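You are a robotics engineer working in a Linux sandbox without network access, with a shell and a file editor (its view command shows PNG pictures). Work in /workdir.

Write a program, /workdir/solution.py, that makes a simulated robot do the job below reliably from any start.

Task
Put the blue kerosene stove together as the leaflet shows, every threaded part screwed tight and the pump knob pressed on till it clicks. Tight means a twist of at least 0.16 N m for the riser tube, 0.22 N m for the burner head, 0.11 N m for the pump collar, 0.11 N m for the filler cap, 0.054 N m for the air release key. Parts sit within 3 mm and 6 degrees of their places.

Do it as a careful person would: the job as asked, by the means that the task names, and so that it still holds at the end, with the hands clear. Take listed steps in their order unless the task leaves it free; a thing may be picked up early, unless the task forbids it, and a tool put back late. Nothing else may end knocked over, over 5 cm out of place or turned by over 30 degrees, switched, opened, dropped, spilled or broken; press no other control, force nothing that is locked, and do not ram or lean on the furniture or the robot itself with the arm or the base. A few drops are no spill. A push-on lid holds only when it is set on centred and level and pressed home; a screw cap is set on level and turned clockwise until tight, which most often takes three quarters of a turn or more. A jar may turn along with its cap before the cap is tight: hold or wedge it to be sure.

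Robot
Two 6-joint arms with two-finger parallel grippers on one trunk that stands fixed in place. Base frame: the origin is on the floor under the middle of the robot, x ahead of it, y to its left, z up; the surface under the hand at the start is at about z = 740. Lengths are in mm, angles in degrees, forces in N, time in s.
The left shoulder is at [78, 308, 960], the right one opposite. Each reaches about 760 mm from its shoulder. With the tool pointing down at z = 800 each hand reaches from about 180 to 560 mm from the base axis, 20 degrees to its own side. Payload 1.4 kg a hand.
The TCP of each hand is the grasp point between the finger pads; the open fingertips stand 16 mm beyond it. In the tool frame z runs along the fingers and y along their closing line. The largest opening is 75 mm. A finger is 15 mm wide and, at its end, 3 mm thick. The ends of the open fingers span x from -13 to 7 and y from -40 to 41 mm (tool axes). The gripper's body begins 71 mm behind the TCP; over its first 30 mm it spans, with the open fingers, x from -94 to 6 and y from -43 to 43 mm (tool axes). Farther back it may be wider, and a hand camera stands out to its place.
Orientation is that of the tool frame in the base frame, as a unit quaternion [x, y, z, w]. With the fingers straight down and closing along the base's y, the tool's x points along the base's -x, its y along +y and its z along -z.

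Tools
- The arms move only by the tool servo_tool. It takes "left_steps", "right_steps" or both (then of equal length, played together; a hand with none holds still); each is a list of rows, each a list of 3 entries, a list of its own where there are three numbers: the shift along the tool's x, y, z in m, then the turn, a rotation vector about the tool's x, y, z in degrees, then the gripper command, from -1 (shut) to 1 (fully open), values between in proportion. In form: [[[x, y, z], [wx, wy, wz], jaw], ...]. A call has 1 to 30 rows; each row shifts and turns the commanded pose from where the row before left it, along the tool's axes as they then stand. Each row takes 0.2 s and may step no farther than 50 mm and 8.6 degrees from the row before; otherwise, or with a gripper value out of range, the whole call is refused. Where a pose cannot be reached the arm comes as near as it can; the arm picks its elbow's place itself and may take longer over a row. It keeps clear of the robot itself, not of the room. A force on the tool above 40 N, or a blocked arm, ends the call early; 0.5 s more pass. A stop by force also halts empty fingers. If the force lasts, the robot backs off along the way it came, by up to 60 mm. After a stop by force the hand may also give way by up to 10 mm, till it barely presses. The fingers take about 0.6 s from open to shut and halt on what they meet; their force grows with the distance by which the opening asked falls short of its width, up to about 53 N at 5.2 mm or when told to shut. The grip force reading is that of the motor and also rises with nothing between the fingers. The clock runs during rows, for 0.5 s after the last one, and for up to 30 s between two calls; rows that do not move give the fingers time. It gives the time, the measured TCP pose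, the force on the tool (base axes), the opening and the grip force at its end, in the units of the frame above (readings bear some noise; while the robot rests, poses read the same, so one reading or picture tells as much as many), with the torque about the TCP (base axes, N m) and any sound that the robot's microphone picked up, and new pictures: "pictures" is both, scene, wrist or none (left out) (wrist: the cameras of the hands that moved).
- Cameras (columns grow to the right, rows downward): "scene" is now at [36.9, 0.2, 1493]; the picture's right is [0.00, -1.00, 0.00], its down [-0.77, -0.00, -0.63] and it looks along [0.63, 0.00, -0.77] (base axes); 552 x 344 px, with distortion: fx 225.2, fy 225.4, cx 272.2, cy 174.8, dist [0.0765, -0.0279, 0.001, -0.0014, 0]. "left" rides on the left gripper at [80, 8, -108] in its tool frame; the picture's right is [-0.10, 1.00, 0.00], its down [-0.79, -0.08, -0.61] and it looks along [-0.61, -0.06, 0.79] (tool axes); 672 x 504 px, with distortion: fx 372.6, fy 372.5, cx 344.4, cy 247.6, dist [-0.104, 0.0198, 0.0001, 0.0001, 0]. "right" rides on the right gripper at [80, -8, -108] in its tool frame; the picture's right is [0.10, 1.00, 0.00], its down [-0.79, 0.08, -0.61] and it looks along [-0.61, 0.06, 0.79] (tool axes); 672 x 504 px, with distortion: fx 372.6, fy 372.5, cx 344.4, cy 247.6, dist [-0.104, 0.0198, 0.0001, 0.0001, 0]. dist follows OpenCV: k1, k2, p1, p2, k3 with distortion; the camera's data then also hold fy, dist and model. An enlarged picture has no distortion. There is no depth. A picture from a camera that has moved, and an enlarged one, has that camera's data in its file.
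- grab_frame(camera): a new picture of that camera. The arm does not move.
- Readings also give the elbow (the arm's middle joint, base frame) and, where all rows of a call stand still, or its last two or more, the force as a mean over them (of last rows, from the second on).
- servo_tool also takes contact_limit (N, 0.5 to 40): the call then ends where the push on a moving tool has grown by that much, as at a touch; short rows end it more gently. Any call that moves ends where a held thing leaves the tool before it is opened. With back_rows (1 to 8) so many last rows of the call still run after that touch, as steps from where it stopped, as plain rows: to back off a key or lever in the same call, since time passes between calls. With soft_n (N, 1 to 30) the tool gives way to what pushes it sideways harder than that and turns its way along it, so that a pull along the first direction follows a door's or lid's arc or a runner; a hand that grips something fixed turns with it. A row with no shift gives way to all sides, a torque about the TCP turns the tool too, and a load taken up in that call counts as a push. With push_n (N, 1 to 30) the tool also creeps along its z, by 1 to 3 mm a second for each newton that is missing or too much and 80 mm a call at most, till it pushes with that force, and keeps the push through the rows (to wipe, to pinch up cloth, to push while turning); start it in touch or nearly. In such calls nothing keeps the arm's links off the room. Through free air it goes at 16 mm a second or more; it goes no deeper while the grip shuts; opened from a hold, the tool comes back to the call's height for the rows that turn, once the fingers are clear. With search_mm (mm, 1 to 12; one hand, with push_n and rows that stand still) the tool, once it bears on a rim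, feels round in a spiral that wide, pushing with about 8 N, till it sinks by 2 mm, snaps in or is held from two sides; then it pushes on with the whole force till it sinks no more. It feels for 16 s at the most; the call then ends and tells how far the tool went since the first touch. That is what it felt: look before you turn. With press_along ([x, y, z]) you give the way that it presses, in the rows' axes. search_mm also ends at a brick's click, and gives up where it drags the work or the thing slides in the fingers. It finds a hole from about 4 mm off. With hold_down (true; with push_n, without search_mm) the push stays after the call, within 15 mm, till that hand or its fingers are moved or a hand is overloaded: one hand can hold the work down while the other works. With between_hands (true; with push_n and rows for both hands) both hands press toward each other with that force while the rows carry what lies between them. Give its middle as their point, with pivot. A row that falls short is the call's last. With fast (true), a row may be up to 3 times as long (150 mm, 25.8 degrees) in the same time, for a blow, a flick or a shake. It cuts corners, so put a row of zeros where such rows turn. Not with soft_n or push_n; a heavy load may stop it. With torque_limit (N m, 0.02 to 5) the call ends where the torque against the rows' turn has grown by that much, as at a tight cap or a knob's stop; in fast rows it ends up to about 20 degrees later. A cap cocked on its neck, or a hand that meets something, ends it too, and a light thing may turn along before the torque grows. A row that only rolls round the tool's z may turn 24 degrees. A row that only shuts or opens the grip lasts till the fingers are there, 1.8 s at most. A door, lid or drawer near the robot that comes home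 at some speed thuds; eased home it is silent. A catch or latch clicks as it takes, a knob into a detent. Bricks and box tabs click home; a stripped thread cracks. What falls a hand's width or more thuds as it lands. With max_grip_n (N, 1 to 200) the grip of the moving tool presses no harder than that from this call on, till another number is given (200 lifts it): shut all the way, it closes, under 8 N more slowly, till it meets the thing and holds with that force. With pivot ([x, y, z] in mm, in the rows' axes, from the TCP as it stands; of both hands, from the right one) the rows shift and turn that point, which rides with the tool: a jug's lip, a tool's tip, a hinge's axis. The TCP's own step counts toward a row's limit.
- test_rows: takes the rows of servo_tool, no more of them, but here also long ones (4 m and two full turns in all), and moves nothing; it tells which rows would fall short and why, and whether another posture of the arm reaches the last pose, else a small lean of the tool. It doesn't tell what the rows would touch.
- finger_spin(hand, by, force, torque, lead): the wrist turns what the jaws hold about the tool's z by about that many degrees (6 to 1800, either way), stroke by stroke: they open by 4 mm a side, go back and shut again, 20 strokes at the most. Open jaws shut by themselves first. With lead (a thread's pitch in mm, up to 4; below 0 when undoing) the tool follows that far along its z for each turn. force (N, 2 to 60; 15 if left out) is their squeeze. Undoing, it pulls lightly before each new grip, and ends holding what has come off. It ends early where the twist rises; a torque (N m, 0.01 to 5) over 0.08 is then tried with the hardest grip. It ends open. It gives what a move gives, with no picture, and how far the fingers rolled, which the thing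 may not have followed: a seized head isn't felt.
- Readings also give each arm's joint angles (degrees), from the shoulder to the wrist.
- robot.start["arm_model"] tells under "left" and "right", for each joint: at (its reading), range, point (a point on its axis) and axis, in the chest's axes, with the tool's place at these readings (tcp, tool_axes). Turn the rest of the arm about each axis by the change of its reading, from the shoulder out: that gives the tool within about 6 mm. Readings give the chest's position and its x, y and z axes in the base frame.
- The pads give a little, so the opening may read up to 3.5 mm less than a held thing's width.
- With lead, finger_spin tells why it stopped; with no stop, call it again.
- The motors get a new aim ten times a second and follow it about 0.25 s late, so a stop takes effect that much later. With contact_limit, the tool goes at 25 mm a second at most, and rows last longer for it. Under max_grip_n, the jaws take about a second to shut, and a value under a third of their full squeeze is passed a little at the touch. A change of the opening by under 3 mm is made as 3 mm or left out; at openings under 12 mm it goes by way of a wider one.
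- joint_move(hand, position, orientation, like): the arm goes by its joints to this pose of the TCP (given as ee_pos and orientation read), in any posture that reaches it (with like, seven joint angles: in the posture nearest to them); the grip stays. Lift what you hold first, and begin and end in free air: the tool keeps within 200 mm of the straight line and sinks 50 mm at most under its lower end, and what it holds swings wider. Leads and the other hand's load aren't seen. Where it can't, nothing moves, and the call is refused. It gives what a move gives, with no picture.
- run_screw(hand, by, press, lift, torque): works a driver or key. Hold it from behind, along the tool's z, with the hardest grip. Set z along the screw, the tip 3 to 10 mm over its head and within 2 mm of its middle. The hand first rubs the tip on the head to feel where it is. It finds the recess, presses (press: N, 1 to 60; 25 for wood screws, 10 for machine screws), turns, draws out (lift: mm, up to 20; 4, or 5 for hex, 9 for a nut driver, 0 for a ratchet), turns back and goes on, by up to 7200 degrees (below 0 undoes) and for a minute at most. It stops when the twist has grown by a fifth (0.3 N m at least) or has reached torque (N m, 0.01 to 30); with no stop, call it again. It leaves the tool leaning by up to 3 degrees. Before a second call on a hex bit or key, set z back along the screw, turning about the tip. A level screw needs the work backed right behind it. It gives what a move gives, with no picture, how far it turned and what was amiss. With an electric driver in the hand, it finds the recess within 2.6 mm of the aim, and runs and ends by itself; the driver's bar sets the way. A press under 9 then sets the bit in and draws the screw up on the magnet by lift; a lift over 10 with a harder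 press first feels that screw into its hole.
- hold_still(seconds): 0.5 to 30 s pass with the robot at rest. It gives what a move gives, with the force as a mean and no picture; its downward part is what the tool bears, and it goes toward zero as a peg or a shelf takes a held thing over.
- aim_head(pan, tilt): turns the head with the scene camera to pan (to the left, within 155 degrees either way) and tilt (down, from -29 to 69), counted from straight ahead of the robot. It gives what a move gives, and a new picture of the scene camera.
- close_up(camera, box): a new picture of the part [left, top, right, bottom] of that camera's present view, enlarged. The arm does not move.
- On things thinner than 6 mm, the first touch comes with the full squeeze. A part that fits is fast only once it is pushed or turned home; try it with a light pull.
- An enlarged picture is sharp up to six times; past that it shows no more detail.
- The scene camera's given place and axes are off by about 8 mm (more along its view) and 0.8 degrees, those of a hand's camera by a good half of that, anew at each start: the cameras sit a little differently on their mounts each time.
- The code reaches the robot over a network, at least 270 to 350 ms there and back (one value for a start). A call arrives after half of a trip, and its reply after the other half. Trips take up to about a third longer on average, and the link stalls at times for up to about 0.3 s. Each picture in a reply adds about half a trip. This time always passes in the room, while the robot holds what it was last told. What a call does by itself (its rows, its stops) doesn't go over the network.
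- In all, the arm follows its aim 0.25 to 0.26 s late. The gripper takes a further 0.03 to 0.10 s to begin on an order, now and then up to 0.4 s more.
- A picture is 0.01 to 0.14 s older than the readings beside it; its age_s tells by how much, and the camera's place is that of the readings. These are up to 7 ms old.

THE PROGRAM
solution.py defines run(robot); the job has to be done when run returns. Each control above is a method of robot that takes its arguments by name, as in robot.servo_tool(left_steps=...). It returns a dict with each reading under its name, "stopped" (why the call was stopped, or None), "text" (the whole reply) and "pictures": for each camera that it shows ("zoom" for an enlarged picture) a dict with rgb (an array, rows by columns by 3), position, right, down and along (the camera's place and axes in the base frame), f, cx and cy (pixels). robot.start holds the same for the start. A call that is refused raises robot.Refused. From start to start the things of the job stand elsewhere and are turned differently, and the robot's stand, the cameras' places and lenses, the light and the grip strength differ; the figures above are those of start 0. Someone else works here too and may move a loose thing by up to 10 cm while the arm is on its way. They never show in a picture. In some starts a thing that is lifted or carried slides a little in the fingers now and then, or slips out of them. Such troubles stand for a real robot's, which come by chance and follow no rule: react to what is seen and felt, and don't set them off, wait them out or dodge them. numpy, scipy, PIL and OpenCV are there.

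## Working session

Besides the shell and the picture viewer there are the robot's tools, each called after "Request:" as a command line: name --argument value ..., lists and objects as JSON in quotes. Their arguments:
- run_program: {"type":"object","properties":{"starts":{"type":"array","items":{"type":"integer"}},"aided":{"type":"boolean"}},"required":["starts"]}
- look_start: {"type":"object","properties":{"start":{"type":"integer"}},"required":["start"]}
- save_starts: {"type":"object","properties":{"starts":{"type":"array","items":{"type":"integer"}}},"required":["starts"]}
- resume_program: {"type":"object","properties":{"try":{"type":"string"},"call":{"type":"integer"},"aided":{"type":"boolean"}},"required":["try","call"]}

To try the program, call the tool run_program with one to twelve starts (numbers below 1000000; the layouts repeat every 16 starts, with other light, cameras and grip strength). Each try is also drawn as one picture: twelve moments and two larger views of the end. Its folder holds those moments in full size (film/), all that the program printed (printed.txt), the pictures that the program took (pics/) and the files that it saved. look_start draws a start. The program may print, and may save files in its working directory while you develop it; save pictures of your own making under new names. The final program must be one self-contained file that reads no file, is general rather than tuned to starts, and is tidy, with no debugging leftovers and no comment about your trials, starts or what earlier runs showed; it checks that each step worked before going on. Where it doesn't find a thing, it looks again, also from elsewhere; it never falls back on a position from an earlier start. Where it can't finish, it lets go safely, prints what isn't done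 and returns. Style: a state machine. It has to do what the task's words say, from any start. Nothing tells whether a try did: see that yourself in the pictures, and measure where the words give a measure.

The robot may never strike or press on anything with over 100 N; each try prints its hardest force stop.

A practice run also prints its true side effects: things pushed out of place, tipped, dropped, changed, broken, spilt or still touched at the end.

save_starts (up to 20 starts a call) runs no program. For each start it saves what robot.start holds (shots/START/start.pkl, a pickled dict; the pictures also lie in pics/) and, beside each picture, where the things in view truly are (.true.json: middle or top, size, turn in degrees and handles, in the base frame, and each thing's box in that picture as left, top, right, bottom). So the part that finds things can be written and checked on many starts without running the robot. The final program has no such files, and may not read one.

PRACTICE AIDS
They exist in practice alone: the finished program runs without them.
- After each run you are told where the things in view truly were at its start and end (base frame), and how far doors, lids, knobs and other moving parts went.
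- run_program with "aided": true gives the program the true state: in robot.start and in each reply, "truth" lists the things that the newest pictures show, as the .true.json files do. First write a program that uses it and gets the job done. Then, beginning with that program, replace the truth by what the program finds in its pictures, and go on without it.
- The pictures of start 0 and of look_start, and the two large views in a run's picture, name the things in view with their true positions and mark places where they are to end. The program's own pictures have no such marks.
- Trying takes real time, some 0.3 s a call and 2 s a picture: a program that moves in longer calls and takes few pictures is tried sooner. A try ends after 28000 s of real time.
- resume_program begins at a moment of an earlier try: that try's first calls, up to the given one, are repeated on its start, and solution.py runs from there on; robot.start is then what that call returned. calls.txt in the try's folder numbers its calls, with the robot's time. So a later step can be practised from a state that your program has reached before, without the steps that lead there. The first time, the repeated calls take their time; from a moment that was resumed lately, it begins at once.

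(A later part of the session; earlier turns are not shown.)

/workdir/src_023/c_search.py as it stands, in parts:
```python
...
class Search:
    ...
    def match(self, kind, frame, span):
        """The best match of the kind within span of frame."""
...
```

```bash
cd /workdir; cat src/e_arm.py src/h_hand.py
```

```text
from d_chain import *

SIDES = {'left': 1, 'right': -1}
STIFFNESS = vec(80, 80, 80, 10, 10, 10) * 1000 * math.pi / 180
USUAL_FRICTION = vec(0.4, 1.5, 1.3, 1.1, 1.05, 0.8)
TRAILING = vec(0, 0, 0, 0.4, 0.4, 0.4)
SHOULDER_ONLY, WRIST_ONLY = vec(0, 1, 0, 0, 0, 0), vec(0, 0, 0, 1, 1, 0)


def read_pose(reply, side):
    return pose(reply[side + '_ee_pos'], Rotation.from_quat(reply[side + '_orientation']).as_matrix())


class Drive:
    """Moves the joints of one arm along given paths, leading each joint by the friction that it has shown."""

    def __init__(self, robot, side):
        self.robot, self.side, self.sign = robot, side, SIDES[side]
        model = robot.start['arm_model'][side]
        self.base = vec(*model['point'][0][:2], model['point'][1][2]) + robot.start['chest position']
        self.joints, self.sounds = None, ''
        self.play = np.zeros(6)
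        self.read(robot.start)
        self.halt()
        self.sag, self.friction = vec(0, 0, -0.5, 0.3, 0, 0), USUAL_FRICTION.copy()
        self.jaw, self.adrift = 75.0, False

    def read(self, reply):
        self.reply = reply
        self.sounds += reply.get('heard') or ''
        angles = np.array(reply[self.side + '_joint angles'])[[0, 1, 3, 4, 5, 6]] - vec(0, 0, 0, 0, 90, 0)
        angles *= vec(-self.sign, 1, 1, 1, self.sign, -self.sign)
        tool = tool_at(self.base, angles)
        shifts, axes = joint_twists(self.base, angles, tool[:3, 3])
        slopes = np.vstack([np.radians(shifts.T) * 0.5, axes.T * 0.8, np.eye(6)])
        gap = twist_between(tool, read_pose(reply, self.side)) * vec(0.5, 0.5, 0.5, 0.8, 0.8, 0.8)
        joints = angles + np.linalg.lstsq(slopes, np.r_[gap, np.zeros(6)], rcond=None)[0]
        if self.joints is not None:
            self.play = np.clip(self.play + (joints - self.joints) / 0.15, -1, 1)
        self.joints = joints
        self.width = reply[self.side + '_grip_width']

    def load_for(self, joints, force, point=0 * UP):
        """By how much the motors must lead for a point of the tool to give this force (N)."""
        return joint_twists(self.base, joints, apply(tool_at(self.base, joints), point))[0] @ force / STIFFNESS

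    def force_for(self, shift):
        """The force that would move the free tool by shift."""
        shifts, _ = joint_twists(self.base, self.joints, tool_at(self.base, self.joints)[:3, 3])
        return np.linalg.solve(np.radians(shifts.T / STIFFNESS) @ shifts, shift)

    def orders(self, path, start=None):
        """Motor orders that take the joints along path; each joint is led by its friction, the way it has to go."""
        at = before = self.joints if start is None else start
        orders = []
        for index, joints in enumerate(path):
            moving = abs(joints - at) > 0.04
            self.way = np.where(moving, np.sign(joints - at), self.way)
            pace = (joints - before) * TRAILING * (index < len(path) - 1)
            orders.append(joints + self.sag + self.way * self.friction + pace)
            at, before = np.where(moving, joints, at), joints
        return orders

    def rows(self, orders, jaw=None, counts=None, fast=False):
        rows = []
        self.jaw = self.jaw if jaw is None else jaw
        orders = np.clip(orders, LOWEST - 3.5, HIGHEST + 3.5)
        for order, count in zip(orders, self.row_counts(orders, fast) if counts is None else counts):
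            for part in np.linspace(self.order, order, count + 1)[1:]:
                aim = tool_at(self.base, part)
                step = twist_between(np.eye(4), inverse(self.aim) @ aim)
                rows.append([(step[:3] / 1000).tolist(), step[3:].tolist(), float(np.clip(self.jaw / 37.5 - 1, -1, 1))])
                self.aim = aim
            self.order = order
        return rows

    def row_counts(self, orders, fast=False):
        aims = [self.aim] + [tool_at(self.base, order) for order in orders]
        steps = [twist_between(*pair) / (3 if fast else 1) for pair in zip(aims, aims[1:])]
        return [int(max(norm(step[:3]) / 45, norm(step[3:]) / 8)) + 1 for step in steps]

    def send(self, rows, **options):
        return play_rows({self: rows}, **options)

    def jump(self, joints):
        """Go to joints by the robot's own planning, which also sets the commanded pose anew."""
        tool = tool_at(self.base, joints)
        self.read(self.robot.joint_move(hand=self.side, position=tool[:3, 3].tolist(),
                                        orientation=Rotation.from_matrix(tool[:3, :3]).as_quat().tolist(),
                                        like=list(self.reply[self.side + '_joint angles'])))
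        self.order, self.aim, self.way, self.adrift = joints, tool, np.zeros(6), False

    def anchor(self):
        """Get the commanded pose in hand again, after the robot has changed it by itself."""
        try:
            self.jump(np.clip(self.joints + self.sag, LOWEST - 3.5, HIGHEST + 3.5))
        except self.robot.Refused as refusal:
            DEV.say('anchor refused', str(refusal)[:150])  # dev
            self.adrift = True

    def halt(self):
        self.order, self.aim, self.way = self.joints, tool_at(self.base, self.joints), np.zeros(6)

    def follow(self, path, jaw=None, fast=False):
        """Go along a path through free air, and learn from where the joints come to rest."""
        start = self.joints
        before = ([start] + path)[-2]
        easing = [0.25 * before + 0.75 * path[-1]] if abs(path[-1] - before).max() > 1.5 else []
        orders = self.orders(path[:-1] + easing + path[-1:])
        if self.send(self.rows(orders + orders[-1:] * (3 if fast else 1), jaw, fast=fast), fast=fast):
            miss = np.clip(path[-1] - self.joints, -1.5, 1.5) * (abs(self.joints - start) > 0.5)
            self.sag += 0.4 * miss
            self.friction = np.clip(self.friction + 0.3 * miss * self.way, 0.4 * USUAL_FRICTION, 1.6 * USUAL_FRICTION)

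    def press(self, path, force):
        """Go along a path on which the tool may meet something, and end pressing down with force."""
        orders = self.orders(path + path[-1:])
        shares = ramp(np.arange(len(orders)), len(orders) - 3, len(orders) - 1)
        load = self.load_for(path[-1], -force * UP)
        self.send(self.rows([order + share * load for order, share in zip(orders, shares)]))

    def bear(self, path, force, point):
        """Go along a path while a point of the tool bears on something with force."""
        orders = [order + self.load_for(joints, force, point) for order, joints in zip(self.orders(path), path)]
        self.send(self.rows(orders))

    def point_wrist(self, joints):
        """Move the shoulder, then bring the wrist up to its angles from below; the other joints rest."""
        rest = self.joints + self.sag
        move = (joints - self.joints) * SHOULDER_ONLY
        ahead, lead = (joints - self.joints) * WRIST_ONLY, self.friction * WRIST_ONLY
        lifted = rest + move + np.sign(move) * self.friction
        back = np.minimum(ahead, 0) - 0.5 * WRIST_ONLY - lead
        orders = [lifted + self.way * lead] * bool(move.any())
        orders += [lifted + wrist for wrist in (back, back, ahead + lead - 0.3 * WRIST_ONLY, ahead + lead, ahead + lead)]
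        self.send(self.rows(orders + [rest + move + ahead + 0.4 * lead]))
        self.sag += 0.8 * np.clip(joints - self.joints, -0.6, 0.6) * WRIST_ONLY
        self.way = 0.4 * WRIST_ONLY

    def land(self, joints, force, point):
        """Lower the shoulder alone to its angle, and on till a point of the tool bears on something with force."""
        start = self.order + (self.joints + self.sag + 0.8 * self.friction - self.order) * SHOULDER_ONLY
        end = self.order + (joints + self.sag + self.friction - self.order) * SHOULDER_ONLY
        load = self.load_for(joints, -force * UP, point)
        self.send(self.rows([start, (start + end) / 2, end, end + 0.4 * load]))
        self.way[1] = 1
        for _ in range(4):
            before = self.joints[1]
            self.send(self.rows([self.order + 0.6 * load * SHOULDER_ONLY] * 2))
            DEV.say('  land', (self.joints[1] - before) / (0.6 * load[1]), (self.joints - joints)[1])  # dev
            if self.joints[1] - before < 0.25 * load[1] and self.joints[1] > joints[1] - 0.35:
                break

    def urge(self, rest, forces, point):
        """From the motor orders rest, push a point of the tool sideways with each of the forces in turn."""
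        loads = [self.load_for(self.joints, force, point) for force in forces]
        self.send(self.rows([rest + load + np.tanh(load / 0.3) * self.friction * WRIST_ONLY for load in loads]))

    def creep(self, joints):
        """Make up for the little by which the joints have missed."""
        miss, lead = joints - self.joints, self.order - self.joints - self.sag
        onward = np.sign(miss) * lead > 0.6 * self.friction
        order = np.where(onward, self.order + miss, joints + self.sag + 0.9 * np.sign(miss) * self.friction)
        order = np.where(abs(miss) > 0.1, order, self.order)
        self.way = np.where(abs(miss) > 0.1, np.sign(miss), self.way)
        self.send(self.rows([order, order]))


def play_rows(rows_of, **options):
    """Play the rows of one arm or of both together; False if a stop has ended them."""
    robot, count = next(iter(rows_of)).robot, max(len(rows) for rows in rows_of.values())
    for first in range(0, count, 30):
        reply = robot.servo_tool(**{arm.side + '_steps': rows[first:first + 30] for arm, rows in rows_of.items()},
                                 **options)
        cut_short = reply['stopped'] or next((key for key in reply if 'out of reach' in key), None)
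        for arm in rows_of:
            arm.read(reply)
            if cut_short:
                arm.halt()
            if cut_short or arm.adrift and first + 30 >= count:
                arm.anchor()
        if cut_short:
            return False
    return True
from g_bench import *


# ---------------------------------------------------------------------------
# An arm with its gripper and camera
# ---------------------------------------------------------------------------

ARM_ERRORS = {'offsets': ([0] * 6, [1, 1, 1, 2.5, 2.5, 2.5]),
              'backlash': ([0.19, 0.02, 0.02, 0.1, 0.15, 0.08], [0.05] * 6),
              'droop': ([0] * 6, [0.01, 0.5, 0.5, 0.5, 0.5, 0.5]),
              'tool': ([0] * 6, [4, 4, 4, 1.5, 1.5, 1.5]),
              'base': ([0] * 6, [4, 4, 3, 0.4, 0.4, 0.7])}
CLEAR_SIGHT = unit(vec(-0.3, -0.02, 1))
OPEN = 75.0
PINCH = vec(-1, 0, 8)
SLIDES = [vec(x, 0, z) for x, z in ((0, 0), (2, -8), (0, -4), (2, 6), (6, 0), (-6, 0))]


class Hand(Drive):
    """Poses here are where the tool truly is, as far as the belief tells."""

    def __init__(self, robot, side, bench):
        self.bench, self.belief = bench, bench.belief
        super().__init__(robot, side)
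        self.unknowns = self.belief.add(*(np.ravel(column) for column in zip(*ARM_ERRORS.values())))
        self.lens = View(robot.start['pictures'][side])
        self.mount = inverse(read_pose(robot.start, side)) @ self.lens.told
        self.fingers, self.reserve = np.eye(4), 0.0
        self.parking = joints_for(self.base, pose((250, self.sign * 470, 985), tool_axes(self.sign * 40, 10)))

    @property
    def held(self):
        return next(iter(self.bench.load_of(self)), None)

    def send(self, rows, **options):
        width, going = self.width, super().send(rows, **options)
        if self.held and self.width < width - 3:
            raise Trouble(f'the {self.held.kind.name} has slipped in the fingers')
        return going

    def model(self, joints, play):
        """The pose of the camera's bracket at this posture, as a function of the unknowns."""
        middle = apply(tool_at(self.base, joints), vec(-44, 0, -100))
        levers = joint_twists(self.base, joints, middle)[0][:, 2] / 300

        def bracket(values):
            offsets, backlash, droop, slant, footing = values[self.unknowns].reshape(5, 6)
            frame = tool_at(self.base, joints + offsets - backlash * play + droop * levers)
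            return nudged(frame @ nudged(np.eye(4), slant), footing, self.base)
        return bracket

    def tool_for(self, joints, play=0):
        return self.model(joints, play)(self.belief.values) @ self.fingers

    @property
    def frame(self):
        return self.tool_for(self.joints, self.play)

    def joints_for(self, tool, play=0):
        """The joint readings at which the tool truly has this pose, or comes nearest to it."""
        joints = joints_for(self.base, tool, stretch=True)
        for _ in range(3):
            wanted = tool_at(self.base, joints) @ inverse(self.tool_for(joints, play)) @ tool
            joints = joints_for(self.base, wanted, stretch=True)
        return joints

    def reaches(self, tool, slack=0.0):
        return (joint_slack(joints_for(self.base, tool, stretch=True)) > -12
                and joint_slack(self.joints_for(tool)) > slack + self.reserve)

    def outline(self, width, kind=None, grip=None):
        """Points (x, y, z, radius) of the gripper and of what it holds, in the tool's frame."""
        points = hull_points(round(width))
        points = np.c_[points, np.zeros(len(points))]
        if kind:
            load = np.vstack([kind.posts, np.c_[kind.corners, np.full(len(kind.corners), 0.01)]])
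            points = np.vstack([points, np.c_[apply(grip, load[:, :3]), load[:, 3]]])
        return points

    def gap(self, tool, outline, posts):
        """The least distance to the posts and the table; fingertips and held parts may come down to the table."""
        points = np.c_[apply(tool, outline[:, :3]), outline[:, 3]]
        allowance = np.where((outline[:, 2] > -20) | (outline[:, 3] > 0), 15, 0)
        return min(gap_between(points, posts), (points[:, 2] + allowance).min() - TABLE)

    def line(self, goal, step=20.0, turning=6.0, start=None):
        start = self.frame if start is None else start
        twist = twist_between(start, goal)
        count = int(max(norm(twist[:3]) / step, norm(twist[3:]) / turning)) + 1
        return [self.joints_for(nudged(start, twist * part)) for part in np.arange(1, count + 1) / count]

    def raised(self, joints, height):
        """Joints with the tool lifted to height, tipped outward as far as the reach makes that necessary."""
        tool = tool_at(self.base, joints)
        tool[2, 3] = max(height, tool[2, 3])
        for tip in range(0, 50, 4):
            lifted = joints_for(self.base, nudged(tool, np.r_[0, 0, 0, tip * toward(joints[0] - 90)]))
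            if joint_slack(lifted) > -1:
                return lifted
        return joints - vec(0, 12, 0, 0, 0, 0)

    def route(self, start, end, width):
        """A path of joints that keeps clear of the things on the table."""
        held = self.held
        outline = self.outline(self.width, held.kind, held.local) if held else self.outline(width)
        posts = self.bench.posts([held])
        ends = [self.tool_for(joints) for joints in (start, end)]
        gaps = [self.gap(tool, outline, posts) for tool in ends]
        best, widest = None, -1e9
        for lift in (None, 0, 30, 60, 100, 150, 210):
            stops = [start, end]
            if lift is not None:
                height = max(tool[2, 3] for tool in ends) + lift
                stops[1:1] = [self.raised(joints, height) for joints in stops]
            path = [joints for pair in zip(stops, stops[1:]) for joints in self.between(*pair)]
            least = 1e9
            for joints in path:
                tool = self.tool_for(joints)
                wanted = min([28] + [gap + 0.25 * norm(tool[:3, 3] - near[:3, 3]) for gap, near in zip(gaps, ends)])
                least = min(least, self.gap(tool, outline, posts) - wanted + 1)
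            if least > widest:
                best, widest = path, least
            if least >= 0:
                break
        DEV.say('tight route', round(widest)) if widest < 0 else None  # dev
        return best

    def between(self, start, end):
        """Joints on the way from start to end, a row apart."""
        tools = [tool_at(self.base, joints) for joints in np.linspace(start, end, 5)]
        steps = [twist_between(*pair) for pair in zip(tools, tools[1:])]
        count = 4 * max(max(norm(step[:3]) / 48, norm(step[3:]) / 13) for step in steps)
        return list(np.linspace(start, end, int(count + 0.97) + 1)[1:])

    def travel(self, goal, jaw=None):
        """Go to a pose, or to joints, through free air."""
        end = self.joints_for(goal) if goal.ndim == 2 else goal
        path = self.route(self.joints, end, max(self.jaw, jaw or 0))
        self.follow(path + [end], jaw, fast=True)

    def go(self, goal, jaw=None, step=20.0):
        self.follow(self.line(goal, step), jaw)

    def park(self):
        if abs(self.joints - self.parking).max() > 8:
            self.travel(self.parking)

    def exact_joints(self, goal):
        """Joints for a pose near by, allowing for the play that the move there takes up."""
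        change = self.joints_for(goal, self.play) - self.joints
        return self.joints_for(goal, np.clip(self.play + change / 0.15, -1, 1))

    def fine_joints(self, point, target):
        """Joints that bring a point of the tool to target by the shoulder and the wrist alone."""
        used = SHOULDER_ONLY + WRIST_ONLY > 0
        joints, play = self.joints.copy(), np.where(used, 1.0, self.play)
        for _ in range(3):
            shifts = joint_twists(self.base, joints, apply(tool_at(self.base, joints), point))[0]
            joints[used] += np.degrees(np.linalg.solve(shifts[used].T, target - apply(self.tool_for(joints, play), point)))
        return joints

    def miss(self, goal, point):
        """How far a point that rides with the tool is from where the goal would have it."""
        return apply(goal, point) - apply(self.frame, point)

    def place_at(self, goal, point, tolerance, step=8.0):
        """Go straight to a pose near by, and correct till a point of the tool is within tolerance sideways."""
        self.follow(self.line(goal, step)[:-1] + [self.exact_joints(goal)])
        misses = [self.miss(goal, point)]  # dev
        for _ in range(4):
            miss = self.miss(goal, point)
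            if norm(miss * (1, 1, 0.5)) < tolerance:
                break
            self.creep(self.exact_joints(goal))
            misses.append(self.miss(goal, point))  # dev
        DEV.say('place_at', misses)  # dev

    def shut(self, **options):
        self.send(self.rows([self.order] * 2, 0), **options)

    def let_go(self, jaw):
        """Open, with the motors' push taken off first."""
        self.send(self.rows([self.joints + self.sag]) + self.rows([self.order] * 2, min(jaw, OPEN)))

    def seeing(self, point, distance, pitch, roll, lean=0.0):
        """A tool pose from which point shows clear of the fingers."""
        axes = tool_axes(heading(point - self.base), pitch) @ turn([lean, 0, 0]) @ turn([0, 0, roll])
        return pose(point - axes @ (self.mount[:3, 3] + distance * CLEAR_SIGHT), axes)

    def visit(self, point, distance, roll=0.0, lean=0.0, pitch=0):
        """Go where the camera shows point, as upright as the reach allows; False if there is no such place."""
        outline, posts = self.outline(OPEN), self.bench.posts()
        for pitch in range(pitch, 56, 5):
            tool = self.seeing(point, distance, pitch, roll, lean)
            if self.reaches(tool, 2) and self.gap(tool, outline, posts) > 35:
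                self.travel(tool, OPEN)
                return True
        return False

    def look(self, at=None, magnify=1.0):
        bracket = self.model(self.joints, self.play)
        self.lens.frame = bracket(self.belief.values) @ self.mount
        if at is None:
            view = View(self.robot.grab_frame(camera=self.side)['pictures'][self.side])
        else:
            view = zoomed(self.robot, self.side, self.lens, at, magnify)
        view.place, view.unknowns = lambda values: bracket(values) @ self.mount, self.unknowns
        view.frame, view.tool = self.lens.frame, self.frame
        view.gripper = [(gripper_shapes(self.width), view.tool)]
        DEV.view(view, self.bench, self)  # dev
        return view

    def find_fingers(self, view):
        """Measure where the fingers stand before the camera."""
        others = [(gripper_shapes(self.width)[4:], view.tool)] + self.bench.bodies()
        fit = fit_body([view], finger_shapes(self.width), view.tool, [5, 5, 5, 0.01, 0.01, 0.01], 12, TABLE, others)
        DEV.say(self.side, 'fingers', (inverse(view.tool) @ fit.frame)[:3, 3], round(fit.support, 2))  # dev
        if fit.support > 0.6:
            self.fingers = self.fingers @ inverse(view.tool) @ fit.frame
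            view.gripper = [(gripper_shapes(self.width), fit.frame)]
        return fit.support > 0.6

    def inspect(self, views, expected):
        """Measure how the held part lies in the fingers; it may have slid, and a large one may have tipped."""
        part, view = self.held, views[0]
        axes = block_diag(view.tool[:3, :3], view.tool[:3, :3])
        others = view.gripper + self.bench.bodies([part])
        starts = [(slide, (2, 0.7, 2, 0.6, 0.8, 1.5), 6) for slide in SLIDES]
        if part.kind.reach > 45:
            starts.insert(1, (SLIDES[0], (5, 1, 5, 1, 7, 2), 14))
        fits = []
        for slide, spread, reach in starts:
            fits.append(fit_body(views, part.kind.shapes, view.tool @ shifted(expected, slide),
                                 axes @ np.diag(np.square(spread)) @ axes.T, reach, TABLE, others, apply(view.tool, PINCH)))
            DEV.say('in hand', twist_between(expected, inverse(view.tool) @ fits[-1].frame), fits[-1].support, fits[-1].clarity, fits[-1].count)  # dev
            if fits[-1].support > 0.9:
                break
        best = max(fits, key=lambda fit: fit.clarity + 0.03 * (fit is fits[0])
                   - 0.004 * norm(twist_between(view.tool @ expected, fit.frame)))
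        if best.support > 0.45:
            part.local = inverse(view.tool) @ best.frame
        return best.support > 0.45

    def locate_tank(self, views):
        """The tank's pose as these views show it, which near by is truer than the belief's."""
        fit = self.bench.sight_tank(views)
        if not fit:
            raise Trouble('the tank is not in sight')
        return self.frame @ inverse(views[0].tool) @ fit.frame
```

```bash
cd /workdir; cat > tr.py <<'EOF'
import re,sys,glob
import numpy as np
def nums(s): return [float(x) for x in re.findall(r'-?\d*\.?\d+',s)]
def parse(pat):
    rows=[]
    for f in sorted(glob.glob(f'runs/{pat}/dev.txt')):
        st=f.split('start')[1].split('/')[0]; cur={}; tag='real'; tip=None
        for l in open(f):
            m=re.match(r'(\d+)s c\d+ p\d+ +(.*)',l)
            if not m: continue
            t,s=int(m[1]),m[2]
            if s.startswith('TRIAL'): tag='T '+' '.join(s.split()[-3:]); cur=dict(t0=t)
            elif s.startswith('tip '): tip=s.split()[1:3]
            elif s.startswith('try '): tag='try'+s.split()[1]+' '+'/'.join(tip); cur=dict(t0=t)
            elif s.startswith('landed'): cur['landed']=nums(s)
            elif s.startswith('shove'): cur.setdefault('shoves',[]).append(nums(s))
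            elif s.startswith('settled'): cur['settled']=nums(s)
            elif s.startswith('upright'): cur['last']=cur['upright']=nums(s)
            elif s.startswith('wobbled') and 'v' not in cur: cur['last']=nums(s); cur['wob']=1
            elif s.startswith('VERDICT'):
                mm=re.match(r'VERDICT (.*?) (True|False) (.*)',s); n=nums(mm[3])
                if len(n)<9: continue
                cur.update(st=st,name=mm[1],v=mm[2]=='True',truth=n[:6],seat=n[6:9],tag=tag,t=t); rows.append(cur); cur={}
    return rows
if __name__=='__main__':
    rows=parse(sys.argv[1])
    names=sys.argv[2:] 
    for r in sorted(rows,key=lambda r:r['name']):
        if names and not any(n in r['name'] for n in names): continue
        T,S=r['truth'],r['seat']; L=r.get('landed'); E=r.get('last')
        sh=r.get('shoves',[])
        print(r['name'][:6].ljust(6),r['st'],str(r['t']).rjust(4),r['tag'].ljust(16),'land %5.1f'%L[2] if L else '', 'sh',' '.join('%.0f'%s[1] for s in sh).ljust(11),'set %5.1f'%r['settled'][2] if 'settled' in r else ' '*9,'end %5.1f r%3.1f'%(E[2],np.hypot(*E[:2])) if E else '', 'w' if 'wob' in r else ' ','TRUE z%3.0f r%3.1f t%.0f'%(T[2]-S[2],np.hypot(T[0]-S[0],T[1]-S[1]),T[5]),'Y' if r['v'] else '-', r['t']-r.get('t0',r['t']))
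EOF
python3 tr.py '023_*' riser cup head inner outer
```

```text
burner 402  847 T 10.0 0 0       land   8.7 sh 0 4 5 5     set   7.4 end   4.0 r1.2   TRUE z  5 r0.3 t0 Y 25
burner 402  872 T 6.0 0 0        land   7.8 sh 1 1 5 6     set   5.6 end   2.3 r1.2   TRUE z  5 r0.3 t0 Y 25
burner 402  893 T 14.0 0 0       land   6.4 sh 0 1 6 6     set   6.0 end   2.0 r1.1   TRUE z  5 r1.2 t0 Y 21
burner 402  921 T 6.0 0 -1.8     land   7.8 sh 0 1 5 6     set   5.5 end   3.5 r0.8   TRUE z  5 r0.9 t0 Y 24
burner 402  945 T 10.0 0 1.8     land   7.4 sh 1 5 6 6     set   6.0 end   2.8 r0.5   TRUE z  5 r0.5 t0 Y 24
burner 402  970 T 14.0 0 -1.8    land   6.9 sh 0 1 6 6     set   6.2 end   1.9 r0.5   TRUE z  5 r0.6 t0 Y 25
burner 402  999 try0 10/0        land   8.3 sh 1 4 5 5     set   6.9 end   4.0 r0.8   TRUE z  5 r1.0 t0 Y 25
burner 407  866 T 10.0 0 0       land   7.6 sh 0 2 2 9     set   4.6 end   3.1 r1.2   TRUE z  5 r1.1 t0 Y 25
burner 407  894 T 6.0 0 0        land   4.9 sh 1 2 2 2     set   4.0 end   3.3 r0.8   TRUE z  5 r0.7 t0 Y 28
burner 407  925 T 14.0 0 0       land   5.1 sh 1 2 2 2     set   4.8 end   4.1 r8.2   TRUE z  5 r0.9 t0 - 31
burner 407  951 T 6.0 0 -1.8     land   2.5 sh                       end  -8.2 r10.9   TRUE z  5 r1.3 t0 - 22
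burner 407  973 T 10.0 0 1.8     land   9.8 sh 2           set   3.0 end  -6.9 r12.1   TRUE z  5 r0.4 t0 - 22
burner 407 1006 T 14.0 0 -1.8    land   7.5 sh 2 3 4 5     set   3.4 end  -5.4 r6.6   TRUE z  5 r0.1 t0 - 33
burner 407 1030 try0 10/0        land   0.8 sh                       end -12.5 r10.5   TRUE z 13 r14.9 t4 - 20
burner 407 1051 try1 10/0        land   3.1 sh                       end  -6.6 r9.4   TRUE z 20 r18.6 t2 - 21
burner 407 1069 try2 10/0        land   0.9 sh                       end -12.0 r9.1   TRUE z 14 r19.3 t2 - 18
burner 407 1098 try3 10/0        land   7.9 sh 1 7 7 8     set   7.3 end   3.0 r2.7   TRUE z  5 r1.0 t0 Y 25
burner 409  850 T 10.0 0 0       land   8.7 sh 0 4 4 5     set   8.3 end   4.3 r1.6   TRUE z  5 r0.8 t0 Y 22
burner 409  871 T 6.0 0 0        land   8.8 sh 0 0 5 6     set   6.8 end   4.3 r1.2   TRUE z  5 r0.8 t0 Y 21
burner 409  916 T 6.0 0 1.8      land   8.4 sh 0 4 4 4     set   6.4 end   3.7 r2.2   TRUE z  5 r0.8 t0 Y 24
burner 409  943 T 10.0 0 -1.8    land   8.4 sh 1 1 2 7     set   8.1 end   3.8 r0.8   TRUE z  5 r0.8 t0 Y 27
burner 409  991 try0 10/0        land   8.4 sh 1 6 7 7     set   8.2 end   4.1 r1.4   TRUE z  5 r0.8 t0 Y 26
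burner 413  818 T 10.0 0 0       land   8.7 sh 1 2 4 5     set   8.3 end   5.3 r1.2   TRUE z  5 r0.3 t0 Y 23
burner 413  839 T 6.0 0 0        land   8.6 sh 0 1 1 5     set   6.3 end   5.3 r0.9   TRUE z  5 r0.3 t0 Y 21
burner 413  864 T 14.0 0 0       land   8.9 sh 1 1 1 3     set   8.1 end   5.3 r1.1   TRUE z  5 r0.3 t0 Y 25
burner 413  894 T 6.0 0 1.8      land  10.7 sh 0 3 4 4     set  10.0 end   6.4 r2.3   TRUE z  5 r0.3 t0 Y 26
burner 413  917 T 10.0 0 -1.8    land  11.3 sh 0 1 4 5     set  11.0 end   6.7 r1.7   TRUE z  5 r0.7 t0 Y 23
burner 413  958 try0 10/0        land   7.5 sh 0 6 6 7     set   7.2 end   3.5 r1.5   TRUE z  5 r0.7 t0 Y 24
inner  402 1164 T 6.0 0 -2       land  12.4 sh 1 6 6 6     set   2.3 end   0.8 r1.3   TRUE z  0 r0.5 t1 Y 25
inner  402 1180 T 10.0 0 2       land  11.8 sh 4           set   2.4 end   1.0 r2.2   TRUE z  0 r1.0 t1 Y 16
inner  402 1203 try0 6/0         land  11.5 sh 5           set   1.8 end  -0.5 r0.9   TRUE z  0 r1.0 t1 Y 19
inner  407 1225 T 6.0 0 -2       land  11.8 sh 1 6 7 7     set   2.7 end  -0.6 r1.1   TRUE z  0 r0.1 t1 Y 26
inner  407 1244 T 10.0 0 2       land  11.6 sh 2 8         set   2.2 end  -0.7 r2.2   TRUE z  0 r1.0 t1 Y 19
inner  407 1269 try0 6/0         land  10.7 sh 0 6         set   0.5 end  -2.0 r0.6   TRUE z  0 r1.4 t1 Y 22
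inner  409 1118 T 6.0 0 2        land  10.8 sh 1 1 6       set   0.1 end  -1.4 r1.3   TRUE z  0 r1.0 t1 Y 23
inner  409 1137 T 10.0 0 -2      land  10.7 sh 0 6         set   1.0 end  -1.5 r0.4   TRUE z  0 r0.8 t1 Y 19
inner  409 1168 try0 6/0         land  10.6 sh 1 1 6 7     set  -0.1 end  -2.2 r0.2   TRUE z  0 r0.8 t0 Y 27
inner  413 1089 T 6.0 0 2        land  11.7 sh 6 6 7 7     set   3.6 end  -0.9 r1.2   TRUE z  0 r0.7 t1 Y 27
inner  413 1113 T 10.0 0 -2      land  11.6 sh 1 6 6 7     set   4.8 end  -0.7 r0.6   TRUE z  0 r0.7 t0 Y 24
inner  413 1139 try0 6/0         land  10.0 sh 7 7         set   0.1 end  -2.1 r0.7   TRUE z  0 r0.7 t1 Y 22
outer  402 1248 T 4.0 0 -2       land   7.4 sh 2 7         set   0.5 end  -0.5 r3.7   TRUE z  0 r0.6 t2 Y 20
outer  402 1275 T 7.0 0 2        land   7.5 sh 2 2 7 9     set   7.8 end   7.5 r3.1 w TRUE z  8 r6.1 t1 - 27
outer  409 1227 T 4.0 0 2        land  16.0 sh 4           set   4.6 end   5.1 r1.5 w TRUE z  8 r3.8 t2 - 28
outer  409 1251 T 7.0 0 -2       land   5.2 sh 1 2 8       set   0.1 end  -1.0 r3.1   TRUE z  2 r0.7 t2 Y 24
outer  409 1282 try0 4/0         land   5.3 sh 2 8 8 8     set   0.5 end  -0.4 r2.4   TRUE z  2 r0.5 t2 Y 27
outer  413 1211 T 7.0 0 -2       land   5.9 sh 0 1 3 8     set   2.3 end   1.2 r3.0   TRUE z  2 r0.9 t1 Y 23
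outer  413 1235 try0 4/0         land   6.1 sh 1 2 4 8     set   1.7 end   1.1 r1.5   TRUE z  2 r1.3 t0 Y 20
primin 402  684 T 10.0 0 0       land  11.2 sh 2           set   1.3 end  -0.4 r1.5   TRUE z -0 r1.2 t1 Y 17
primin 402  704 T 6.0 0 0        land  11.5 sh 1 1 1 4     set   0.3 end  -0.5 r1.0   TRUE z -1 r0.9 t2 Y 20
primin 402  734 T 14.0 0 -1.8    land  11.7 sh 0 1 1 2     set  11.8 end  11.2 r1.0 w TRUE z 11 r3.1 t2 - 30
primin 402  769 T 10.0 0 1.8     land  10.8 sh 1 1 2 3     set  10.9 end  10.5 r3.6 w TRUE z 12 r4.2 t0 - 31
primin 402  796 try0 10/0        land  11.5 sh 0 5         set   1.0 end  -0.6 r0.3   TRUE z -0 r1.2 t1 Y 23
primin 407  710 T 10.0 0 0       land  12.7 sh 0 0 5       set   2.7 end   0.3 r1.0   TRUE z -0 r0.5 t0 Y 24
primin 407  733 T 6.0 0 0        land  13.0 sh 1 2 5       set   2.0 end   0.1 r2.1   TRUE z -1 r0.5 t2 Y 23
primin 407  756 T 14.0 0 -1.8    land  12.1 sh 1 1 6       set   3.0 end   0.3 r2.2   TRUE z -1 r0.5 t2 Y 23
primin 407  790 T 10.0 0 1.8     land  11.4 sh 0 1 1 2     set  10.8 end  10.4 r2.9 w TRUE z 12 r3.0 t1 - 30
primin 407  815 try0 10/0        land  11.0 sh 0 3 5       set   0.9 end  -1.4 r0.4   TRUE z -0 r0.5 t1 Y 21
primin 409  656 T 10.0 0 0       land   9.5 sh 1 4 4 5     set   1.4 end  -2.3 r0.9   TRUE z -1 r0.8 t2 Y 25
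primin 409  680 T 6.0 0 0        land  10.0 sh 0 1 5       set   0.3 end  -2.2 r0.7   TRUE z -0 r0.5 t1 Y 24
primin 409  709 T 14.0 0 1.8     land   9.7 sh 0 5 5 5     set   3.0 end  -2.0 r1.7   TRUE z -1 r0.8 t2 Y 29
primin 409  760 try0 10/0        land   4.7 sh                       end   4.6 r8.2   TRUE z 11 r10.6 t3 - 20
primin 409  775 try1 10/0        land   4.5 sh                       end   3.9 r6.6   TRUE z 12 r9.1 t2 - 15
primin 409  802 try2 10/0        land   6.7 sh 7 8 9 10    set  -0.7 end  -7.5 r3.1   TRUE z -1 r0.8 t4 Y 27
primin 413  665 T 10.0 0 0       land  12.5 sh -0 3 4 4    set   6.6 end  -1.0 r0.6   TRUE z -0 r0.3 t0 Y 23
primin 413  687 T 6.0 0 0        land  12.4 sh 4 4 5 5     set   5.4 end  -0.9 r0.8   TRUE z -0 r0.3 t1 Y 22
primin 413  713 T 14.0 0 1.8     land  11.0 sh 0 3 5       set   2.0 end  -1.0 r1.9   TRUE z -0 r0.3 t1 Y 26
primin 413  742 T 10.0 0 -1.8    land  12.2 sh 4 4 5 5     set   5.7 end  -1.1 r1.4   TRUE z -0 r1.2 t1 Y 25
primin 413  768 try0 10/0        land  10.7 sh 0 5 5       set   1.1 end  -1.7 r0.4   TRUE z -0 r0.3 t1 Y 22
riser  402  229 T 10.0 0 0       land   9.1 sh 0 4 4 5     set   6.1 end   4.4 r1.6   TRUE z  5 r0.3 t0 Y 27
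riser  402  251 T 6.0 0 0        land   9.1 sh 0 3 4 4     set   6.1 end   4.4 r1.6   TRUE z  5 r0.9 t0 Y 22
riser  402  275 T 14.0 0 0       land   7.8 sh 3 3 4 4     set   7.1 end   4.8 r1.5   TRUE z  5 r0.9 t0 Y 24
riser  402  305 T 10.0 0 1.8     land   7.9 sh 4 5 5 6     set   6.4 end   4.4 r1.8   TRUE z  5 r0.3 t0 Y 26
riser  402  332 T 6.0 0 1.8      land   8.4 sh 3 4 4 5     set   5.9 end   4.3 r1.9   TRUE z  5 r0.3 t0 Y 27
riser  402  358 T 14.0 0 1.8     land   9.9 sh 2 2 3 3     set   9.8 end   7.5 r1.6   TRUE z  5 r0.3 t0 Y 26
riser  402  380 T 10.0 0 -1.8    land  11.7 sh 2           set   6.6 end   4.2 r1.9   TRUE z  5 r0.3 t0 Y 19
riser  402  406 T 6.0 0 -1.8     land   8.2 sh 0 1 6 6     set   5.7 end   4.3 r1.6   TRUE z  5 r0.1 t0 Y 26
riser  402  433 T 14.0 0 -1.8    land  11.0 sh 2 3 3 4     set   7.2 end   4.3 r1.4   TRUE z  5 r0.1 t0 Y 27
riser  402  464 T 10.0 2 0       land   7.3 sh 2 2 2 3     set   6.7 end   4.4 r1.0   TRUE z  5 r0.1 t0 Y 27
riser  402  487 T 6.0 2 0        land   8.5 sh 2 3 4 4     set   5.8 end   4.8 r1.0   TRUE z  5 r1.2 t0 Y 23
riser  402  509 T 14.0 2 0       land   7.6 sh 1 2 2 2     set   7.5 end   4.9 r0.6   TRUE z  5 r0.9 t0 Y 22
riser  402  535 try0 10/0        land   8.5 sh 5 5 6 6     set   6.9 end   4.6 r1.4   TRUE z  5 r0.9 t0 Y 22
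riser  407  258 T 10.0 0 0       land   8.3 sh 1 4 5 5     set   6.4 end   4.4 r1.7   TRUE z  5 r0.8 t0 Y 28
riser  407  284 T 6.0 0 0        land   8.9 sh 1 1 6 6     set   6.1 end   4.2 r1.8   TRUE z  5 r0.8 t0 Y 26
riser  407  307 T 14.0 0 0       land   8.1 sh 0 4 5 5     set   7.3 end   4.6 r1.7   TRUE z  5 r0.8 t0 Y 23
riser  407  339 T 10.0 0 1.8     land   7.8 sh 0 1 6 6     set   5.9 end   3.4 r1.5   TRUE z  5 r1.0 t0 Y 28
riser  407  364 T 6.0 0 1.8      land   7.6 sh 0 1 4 5     set   4.8 end   3.2 r1.6   TRUE z  5 r1.0 t0 Y 25
riser  407  388 T 14.0 0 1.8     land   7.7 sh 4 4 5 5     set   6.7 end   3.5 r2.1   TRUE z  5 r1.0 t0 Y 24
riser  407  419 T 10.0 0 -1.8    land   8.7 sh 3 4 4 4     set   7.4 end   4.2 r1.3   TRUE z  5 r1.0 t0 Y 27
riser  407  443 T 6.0 0 -1.8     land   9.0 sh 0 5 5 5     set   7.0 end   4.5 r1.2   TRUE z  5 r0.8 t0 Y 24
riser  407  470 T 14.0 0 -1.8    land   8.8 sh 1 4 4 5     set   7.5 end   4.7 r1.0   TRUE z  5 r0.8 t0 Y 27
riser  407  502 T 10.0 2 0       land   7.8 sh 4 5 5 6     set   6.0 end   3.5 r0.3   TRUE z  5 r0.8 t0 Y 28
riser  407  525 T 6.0 2 0        land   7.6 sh 1 2 2 2     set   5.4 end   3.5 r0.7   TRUE z  5 r1.0 t0 Y 23
riser  407  554 T 14.0 2 0       land   7.0 sh 2 3 3 4     set   6.7 end   3.9 r0.2   TRUE z  5 r1.0 t0 Y 29
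riser  407  587 try0 10/0        land   8.1 sh 5 6 6 6     set   6.5 end   4.0 r1.0   TRUE z  5 r1.0 t0 Y 29
riser  409  210 T 10.0 0 0       land   9.3 sh 1 1 6 6     set   7.5 end   5.6 r2.0   TRUE z  5 r0.8 t0 Y 25
riser  409  234 T 6.0 0 0        land  10.3 sh 0 0 5 6     set   7.3 end   5.7 r1.5   TRUE z  5 r1.0 t0 Y 24
riser  409  259 T 14.0 0 0       land   9.3 sh 1 5 6 6     set   8.2 end   5.8 r2.1   TRUE z  5 r1.0 t0 Y 25
riser  409  290 T 10.0 0 1.8     land   8.6 sh 1 4 5 6     set   7.0 end   4.6 r1.7   TRUE z  5 r0.7 t0 Y 27
riser  409  316 T 6.0 0 1.8      land   9.0 sh 0 1 2 6     set   6.4 end   4.6 r1.8   TRUE z  5 r0.5 t0 Y 26
riser  409  341 T 14.0 0 1.8     land   8.4 sh 4 5 5 5     set   7.4 end   4.9 r2.2   TRUE z  5 r0.7 t0 Y 25
riser  409  372 T 10.0 0 -1.8    land   9.1 sh 0 5 6 6     set   6.9 end   4.8 r1.7   TRUE z  5 r0.7 t0 Y 27
riser  409  398 T 6.0 0 -1.8     land   9.0 sh 0 1 5 5     set   6.1 end   4.9 r1.3   TRUE z  5 r0.7 t0 Y 26
riser  409  424 T 14.0 0 -1.8    land   8.5 sh 1 5 5 5     set   6.3 end   4.8 r1.6   TRUE z  5 r0.7 t0 Y 26
riser  409  452 T 10.0 -2 0      land   8.4 sh 0 0 7 7     set   7.3 end   4.9 r1.0   TRUE z  5 r0.7 t0 Y 24
riser  409  474 T 6.0 -2 0       land   9.2 sh 1 1 7 8     set   7.1 end   4.9 r1.0   TRUE z  5 r0.7 t0 Y 22
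riser  409  499 T 14.0 -2 0      land   8.3 sh 1 7 8 8     set   7.5 end   5.0 r1.1   TRUE z  5 r0.7 t0 Y 25
riser  409  528 try0 10/0        land   8.0 sh 4 5 5 6     set   6.7 end   4.5 r0.6   TRUE z  5 r0.6 t0 Y 25
riser  413  232 T 10.0 0 0       land   8.8 sh 3 4 4 5     set   6.7 end   4.8 r1.3   TRUE z  5 r0.7 t0 Y 23
riser  413  256 T 6.0 0 0        land   9.2 sh 0 2 3 4     set   6.4 end   4.8 r1.3   TRUE z  5 r0.7 t0 Y 24
riser  413  280 T 14.0 0 0       land   8.4 sh 2 4 4 4     set   7.2 end   4.7 r0.8   TRUE z  5 r1.0 t0 Y 24
riser  413  310 T 10.0 0 1.8     land   9.6 sh 3 4 5 5     set   6.6 end   4.0 r1.0   TRUE z  5 r0.7 t0 Y 26
riser  413  333 T 6.0 0 1.8      land   8.6 sh 0 1 1 6     set   5.7 end   4.1 r0.5   TRUE z  5 r0.5 t0 Y 23
riser  413  362 T 14.0 0 1.8     land   7.9 sh 4 4 5 5     set   6.7 end   4.1 r0.8   TRUE z  5 r0.7 t0 Y 29
riser  413  390 T 10.0 0 -1.8    land   9.9 sh 0 1 4 5     set   6.5 end   4.4 r1.1   TRUE z  5 r0.7 t0 Y 25
riser  413  414 T 6.0 0 -1.8     land   9.1 sh 1 4 5 5     set   6.2 end   4.6 r1.0   TRUE z  5 r0.5 t0 Y 24
riser  413  440 T 14.0 0 -1.8    land   8.4 sh 0 4 4 5     set   7.1 end   4.6 r1.5   TRUE z  5 r0.5 t0 Y 26
riser  413  468 T 10.0 -2 0      land   8.4 sh 1 7 7 7     set   6.8 end   4.9 r1.4   TRUE z  5 r0.5 t0 Y 24
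riser  413  490 T 6.0 -2 0       land   9.4 sh 0 7 8 8     set   6.3 end   4.8 r1.6   TRUE z  5 r0.5 t0 Y 22
riser  413  512 T 14.0 -2 0      land   8.2 sh 0 7 7 8     set   7.6 end   4.8 r2.1   TRUE z  5 r0.5 t0 Y 22
riser  413  544 try0 10/0        land   8.5 sh 4 4 5 5     set   6.9 end   4.6 r1.1   TRUE z  5 r0.9 t0 Y 29
```

```bash
cd /workdir; python3 tr.py '023_*' key release pump leg ring | cut -c1-130; python3 tr.py '023_*' filler | grep -v " 405 " | cut -c1-130 | awk 'NR%3==1'
```

```text
leg    400  193 try0 9/0         land  33.0 sh 2 3 6 9     set  29.6 end  22.1 r2.4   TRUE z 23 r11.6 t1 Y 26
leg    400  335 try0 9/0         land  32.0 sh 1 6 7 8     set  30.2 end  19.2 r0.6   TRUE z 21 r13.5 t1 Y 27
leg    410  326 try0 9/0         land  35.4 sh 5           set  31.7 end  24.4 r0.9   TRUE z 26 r12.3 t1 Y 19
leg    410  521 try0 9/0         land  35.3 sh 8           set  31.1 end  31.0 r5.3 w TRUE z 33 r15.3 t1 - 21
leg    410  537 try1 9/0         land  34.0 sh 3           set  29.9 end  24.4 r1.5   TRUE z 26 r12.1 t1 Y 16
leg    410  785 try2 9/0         land  32.9 sh 7           set  29.1 end  27.1 r1.5 w TRUE z 33 r13.9 t1 Y 23
leg    410  900 try5 9/0         land  30.9 sh 4 6 7 8     set  28.9 end  19.4 r1.7   TRUE z 23 r12.8 t1 Y 21
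pot ri 410  946 try0 0/0         land   5.4 sh                       end   0.2 r3.3   TRUE z -2 r2.7 t1 Y 14
pump c 403  382 T 6.0 0 -1.5     land  35.2 sh 2 10 11 12  set  35.2 end  35.8 r3.0 w TRUE z 37 r7.5 t3 - 24
pump c 403  406 T 6.0 0 0        land  35.1 sh 3 10 11 12  set  22.3 end  10.4 r1.5   TRUE z 11 r3.4 t4 Y 24
pump c 403  438 T 9.0 0 1.5      land  34.2 sh 8 10 11 12  set  34.4 end  35.6 r2.8 w TRUE z 36 r4.6 t4 - 32
pump c 403  465 try0 6/0         land  35.2 sh 4 12 16     set  20.7 end  10.5 r6.3   TRUE z 11 r6.4 t3 Y 23
pump c 403  491 try0 6/0         land   9.0 sh 1 6         set   2.7 end   0.7 r1.1   TRUE z  3 r2.1 t0 - 24
pump c 403  518 try1 6/0         land   9.0 sh 1 2 5 6     set   9.4 end   8.3 r1.6 w TRUE z 11 r1.4 t1 - 27
pump c 403  543 try2 6/0         land   8.0 sh 1 2 4       set   2.0 end   1.0 r1.0   TRUE z  3 r2.1 t0 - 25
pump c 403  572 try3 6/0         land   8.4 sh 0 2 5       set   2.7 end   1.2 r1.1   TRUE z  3 r2.1 t0 - 26
pump c 403  602 try4 6/0         land   9.4 sh 1 1 2 5     set  10.0 end   8.8 r2.3 w TRUE z 11 r2.5 t1 - 30
pump c 403  629 try5 6/0         land   8.6 sh 1 1 4 6     set   2.2 end   1.3 r0.9   TRUE z  3 r2.1 t0 - 27
pump c 403  656 try6 6/0         land   8.5 sh 0 1 3 6     set   2.2 end   1.0 r0.7   TRUE z  3 r2.1 t0 - 27
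pump c 403  685 try0 6/0         land  35.6 sh 4 10 15     set  19.0 end   9.4 r3.6   TRUE z 11 r2.9 t1 Y 23
pump c 403  712 try0 6/0         land   8.7 sh 1 2 4       set   2.7 end   1.6 r0.7   TRUE z  3 r2.1 t0 - 25
pump c 403  742 try1 6/0         land   9.4 sh 1 2 2 4     set   9.4 end   9.6 r1.2 w TRUE z 11 r3.4 t1 - 30
pump c 403  767 try2 6/0         land   8.9 sh 1 1 5       set   2.6 end   1.7 r0.7   TRUE z  3 r1.4 t0 - 25
pump c 403  793 try3 6/0         land   8.3 sh 1 3 6 6     set   2.3 end   1.1 r1.4   TRUE z  3 r2.1 t0 - 23
pump c 403  824 try4 6/0         land   9.4 sh 0 1 2 8     set   9.9 end   1.9 r1.0 w TRUE z  3 r2.1 t0 - 31
pump c 403  844 try5 6/0         land   9.0 sh 0 2 7       set   2.5 end   0.8 r1.1   TRUE z  3 r2.1 t0 - 20
pump c 403  864 try6 6/0         land   8.5 sh 1 4         set   2.8 end   1.1 r1.1   TRUE z  3 r2.1 t0 - 20
pump c 403  923 try0 6/0         land  35.9 sh 4 9 15      set  16.8 end   9.6 r5.6   TRUE z 11 r3.5 t0 Y 21
pump c 403  946 try0 6/0         land   8.1 sh 1 5         set   1.5 end   0.6 r0.9   TRUE z  3 r2.1 t0 - 21
pump c 403  976 try1 6/0         land   8.3 sh 0 1 2 6     set   8.7 end   1.2 r1.0 w TRUE z  3 r2.1 t0 - 30
pump c 403 1001 try2 6/0         land   7.7 sh 1 1 6 6     set   2.1 end   0.7 r0.5   TRUE z  3 r2.1 t0 - 25
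pump c 403 1024 try3 6/0         land   9.3 sh 1 4         set   3.7 end   2.0 r0.6   TRUE z  3 r2.1 t0 - 19
pump c 403 1050 try4 6/0         land  10.0 sh 1 2 3 6     set  10.6 end   9.8 r2.6 w TRUE z 11 r2.5 t1 - 26
pump c 403 1080 try5 6/0         land   9.7 sh 2 2 3 3     set  10.3 end   9.8 r2.4 w TRUE z 11 r5.9 t1 - 30
pump c 403 1102 try6 6/0         land   8.8 sh 1 2 4       set   3.2 end   1.9 r0.4   TRUE z  3 r2.1 t0 - 22
pump c 403 1129 try0 6/0         land  35.5 sh 4 12 17 17  set  22.3 end   9.7 r0.9   TRUE z 11 r2.4 t1 Y 21
pump c 403 1150 try0 6/0         land   8.8 sh 1 2 5       set   2.5 end   0.9 r0.6   TRUE z  3 r2.1 t0 - 19
pump c 403 1180 try1 6/0         land   9.2 sh 1 1 2 4     set   9.5 end   8.7 r1.6 w TRUE z 11 r1.5 t0 - 30
pump c 403 1202 try2 6/0         land   8.8 sh 2 4 5 5     set   2.9 end   1.2 r0.2   TRUE z  3 r2.1 t0 - 22
pump c 403 1227 try3 6/0         land   9.3 sh 1 4         set   2.9 end   1.5 r1.2   TRUE z  3 r2.1 t0 - 21
pump c 403 1257 try4 6/0         land  10.1 sh 1 1 2 2     set  10.0 end   9.3 r3.8 w TRUE z 11 r4.5 t1 - 30
pump c 403 1283 try5 6/0         land   9.8 sh 0 1 1 2     set   9.6 end   9.7 r3.2 w TRUE z 11 r5.6 t1 - 26
pump c 405 1289 T 6.0 0 1.5      land  36.9 sh 1 8 15 15   set  32.5 end  23.0 r1.9   TRUE z 23 r2.8 t1 Y 25
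pump p 400  408 try0 8/0         land  60.9 sh 1 1 1 2     set  60.0 end  46.7 r1.2 w TRUE z 47 r1.6 t1 Y 25
pump p 403  252 T 8.0 0 -2       land  63.5 sh 0 0 0 1     set  63.1 end  63.6 r5.0 w TRUE z 62 r1.6 t2 - 26
pump p 403  281 T 8.0 0 2        land  63.6 sh 0 0 1 3     set  62.8 end  41.9 r1.4 w TRUE z 39 r2.8 t2 Y 29
pump p 403  318 try0 8/0         land  62.3 sh 0 0 0 1     set  61.8 end  50.2 r1.2 w TRUE z 48 r3.4 t2 Y 32
pump p 405 1173 T 8.0 0 2        land  64.1 sh 0 0 1 1     set  63.3 end  64.2 r5.1 w TRUE z 62 r6.4 t0 - 27
pump p 405 1199 T 8.0 0 -2       land  63.2 sh 0 0 0 0     set  63.1 end  50.0 r2.5 w TRUE z 47 r1.4 t2 Y 26
pump p 405 1229 try0 8/0         land  63.2 sh 0 -0 0 0    set  63.0 end  50.8 r1.1 w TRUE z 48 r2.1 t2 Y 26
pump p 410  260 try0 8/0         land  60.0 sh 0 0 4       set  52.5 end  49.3 r1.4   TRUE z 49 r6.0 t8 Y 21
filler 412  324 try2 5/0         land   8.5 sh 5 13        set   0.4 end  -7.1 r5.4   TRUE z-106 r184.2 t0 - 20
filler 412  438 try2 5/0         land   5.2 sh                       end   2.8 r9.6   TRUE z-106 r184.2 t0 - 14
filler 412  651 try5 5/0         land  13.5 sh 7 12        set   8.6 end   4.2 r13.7   TRUE z-106 r184.2 t0 - 19
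```

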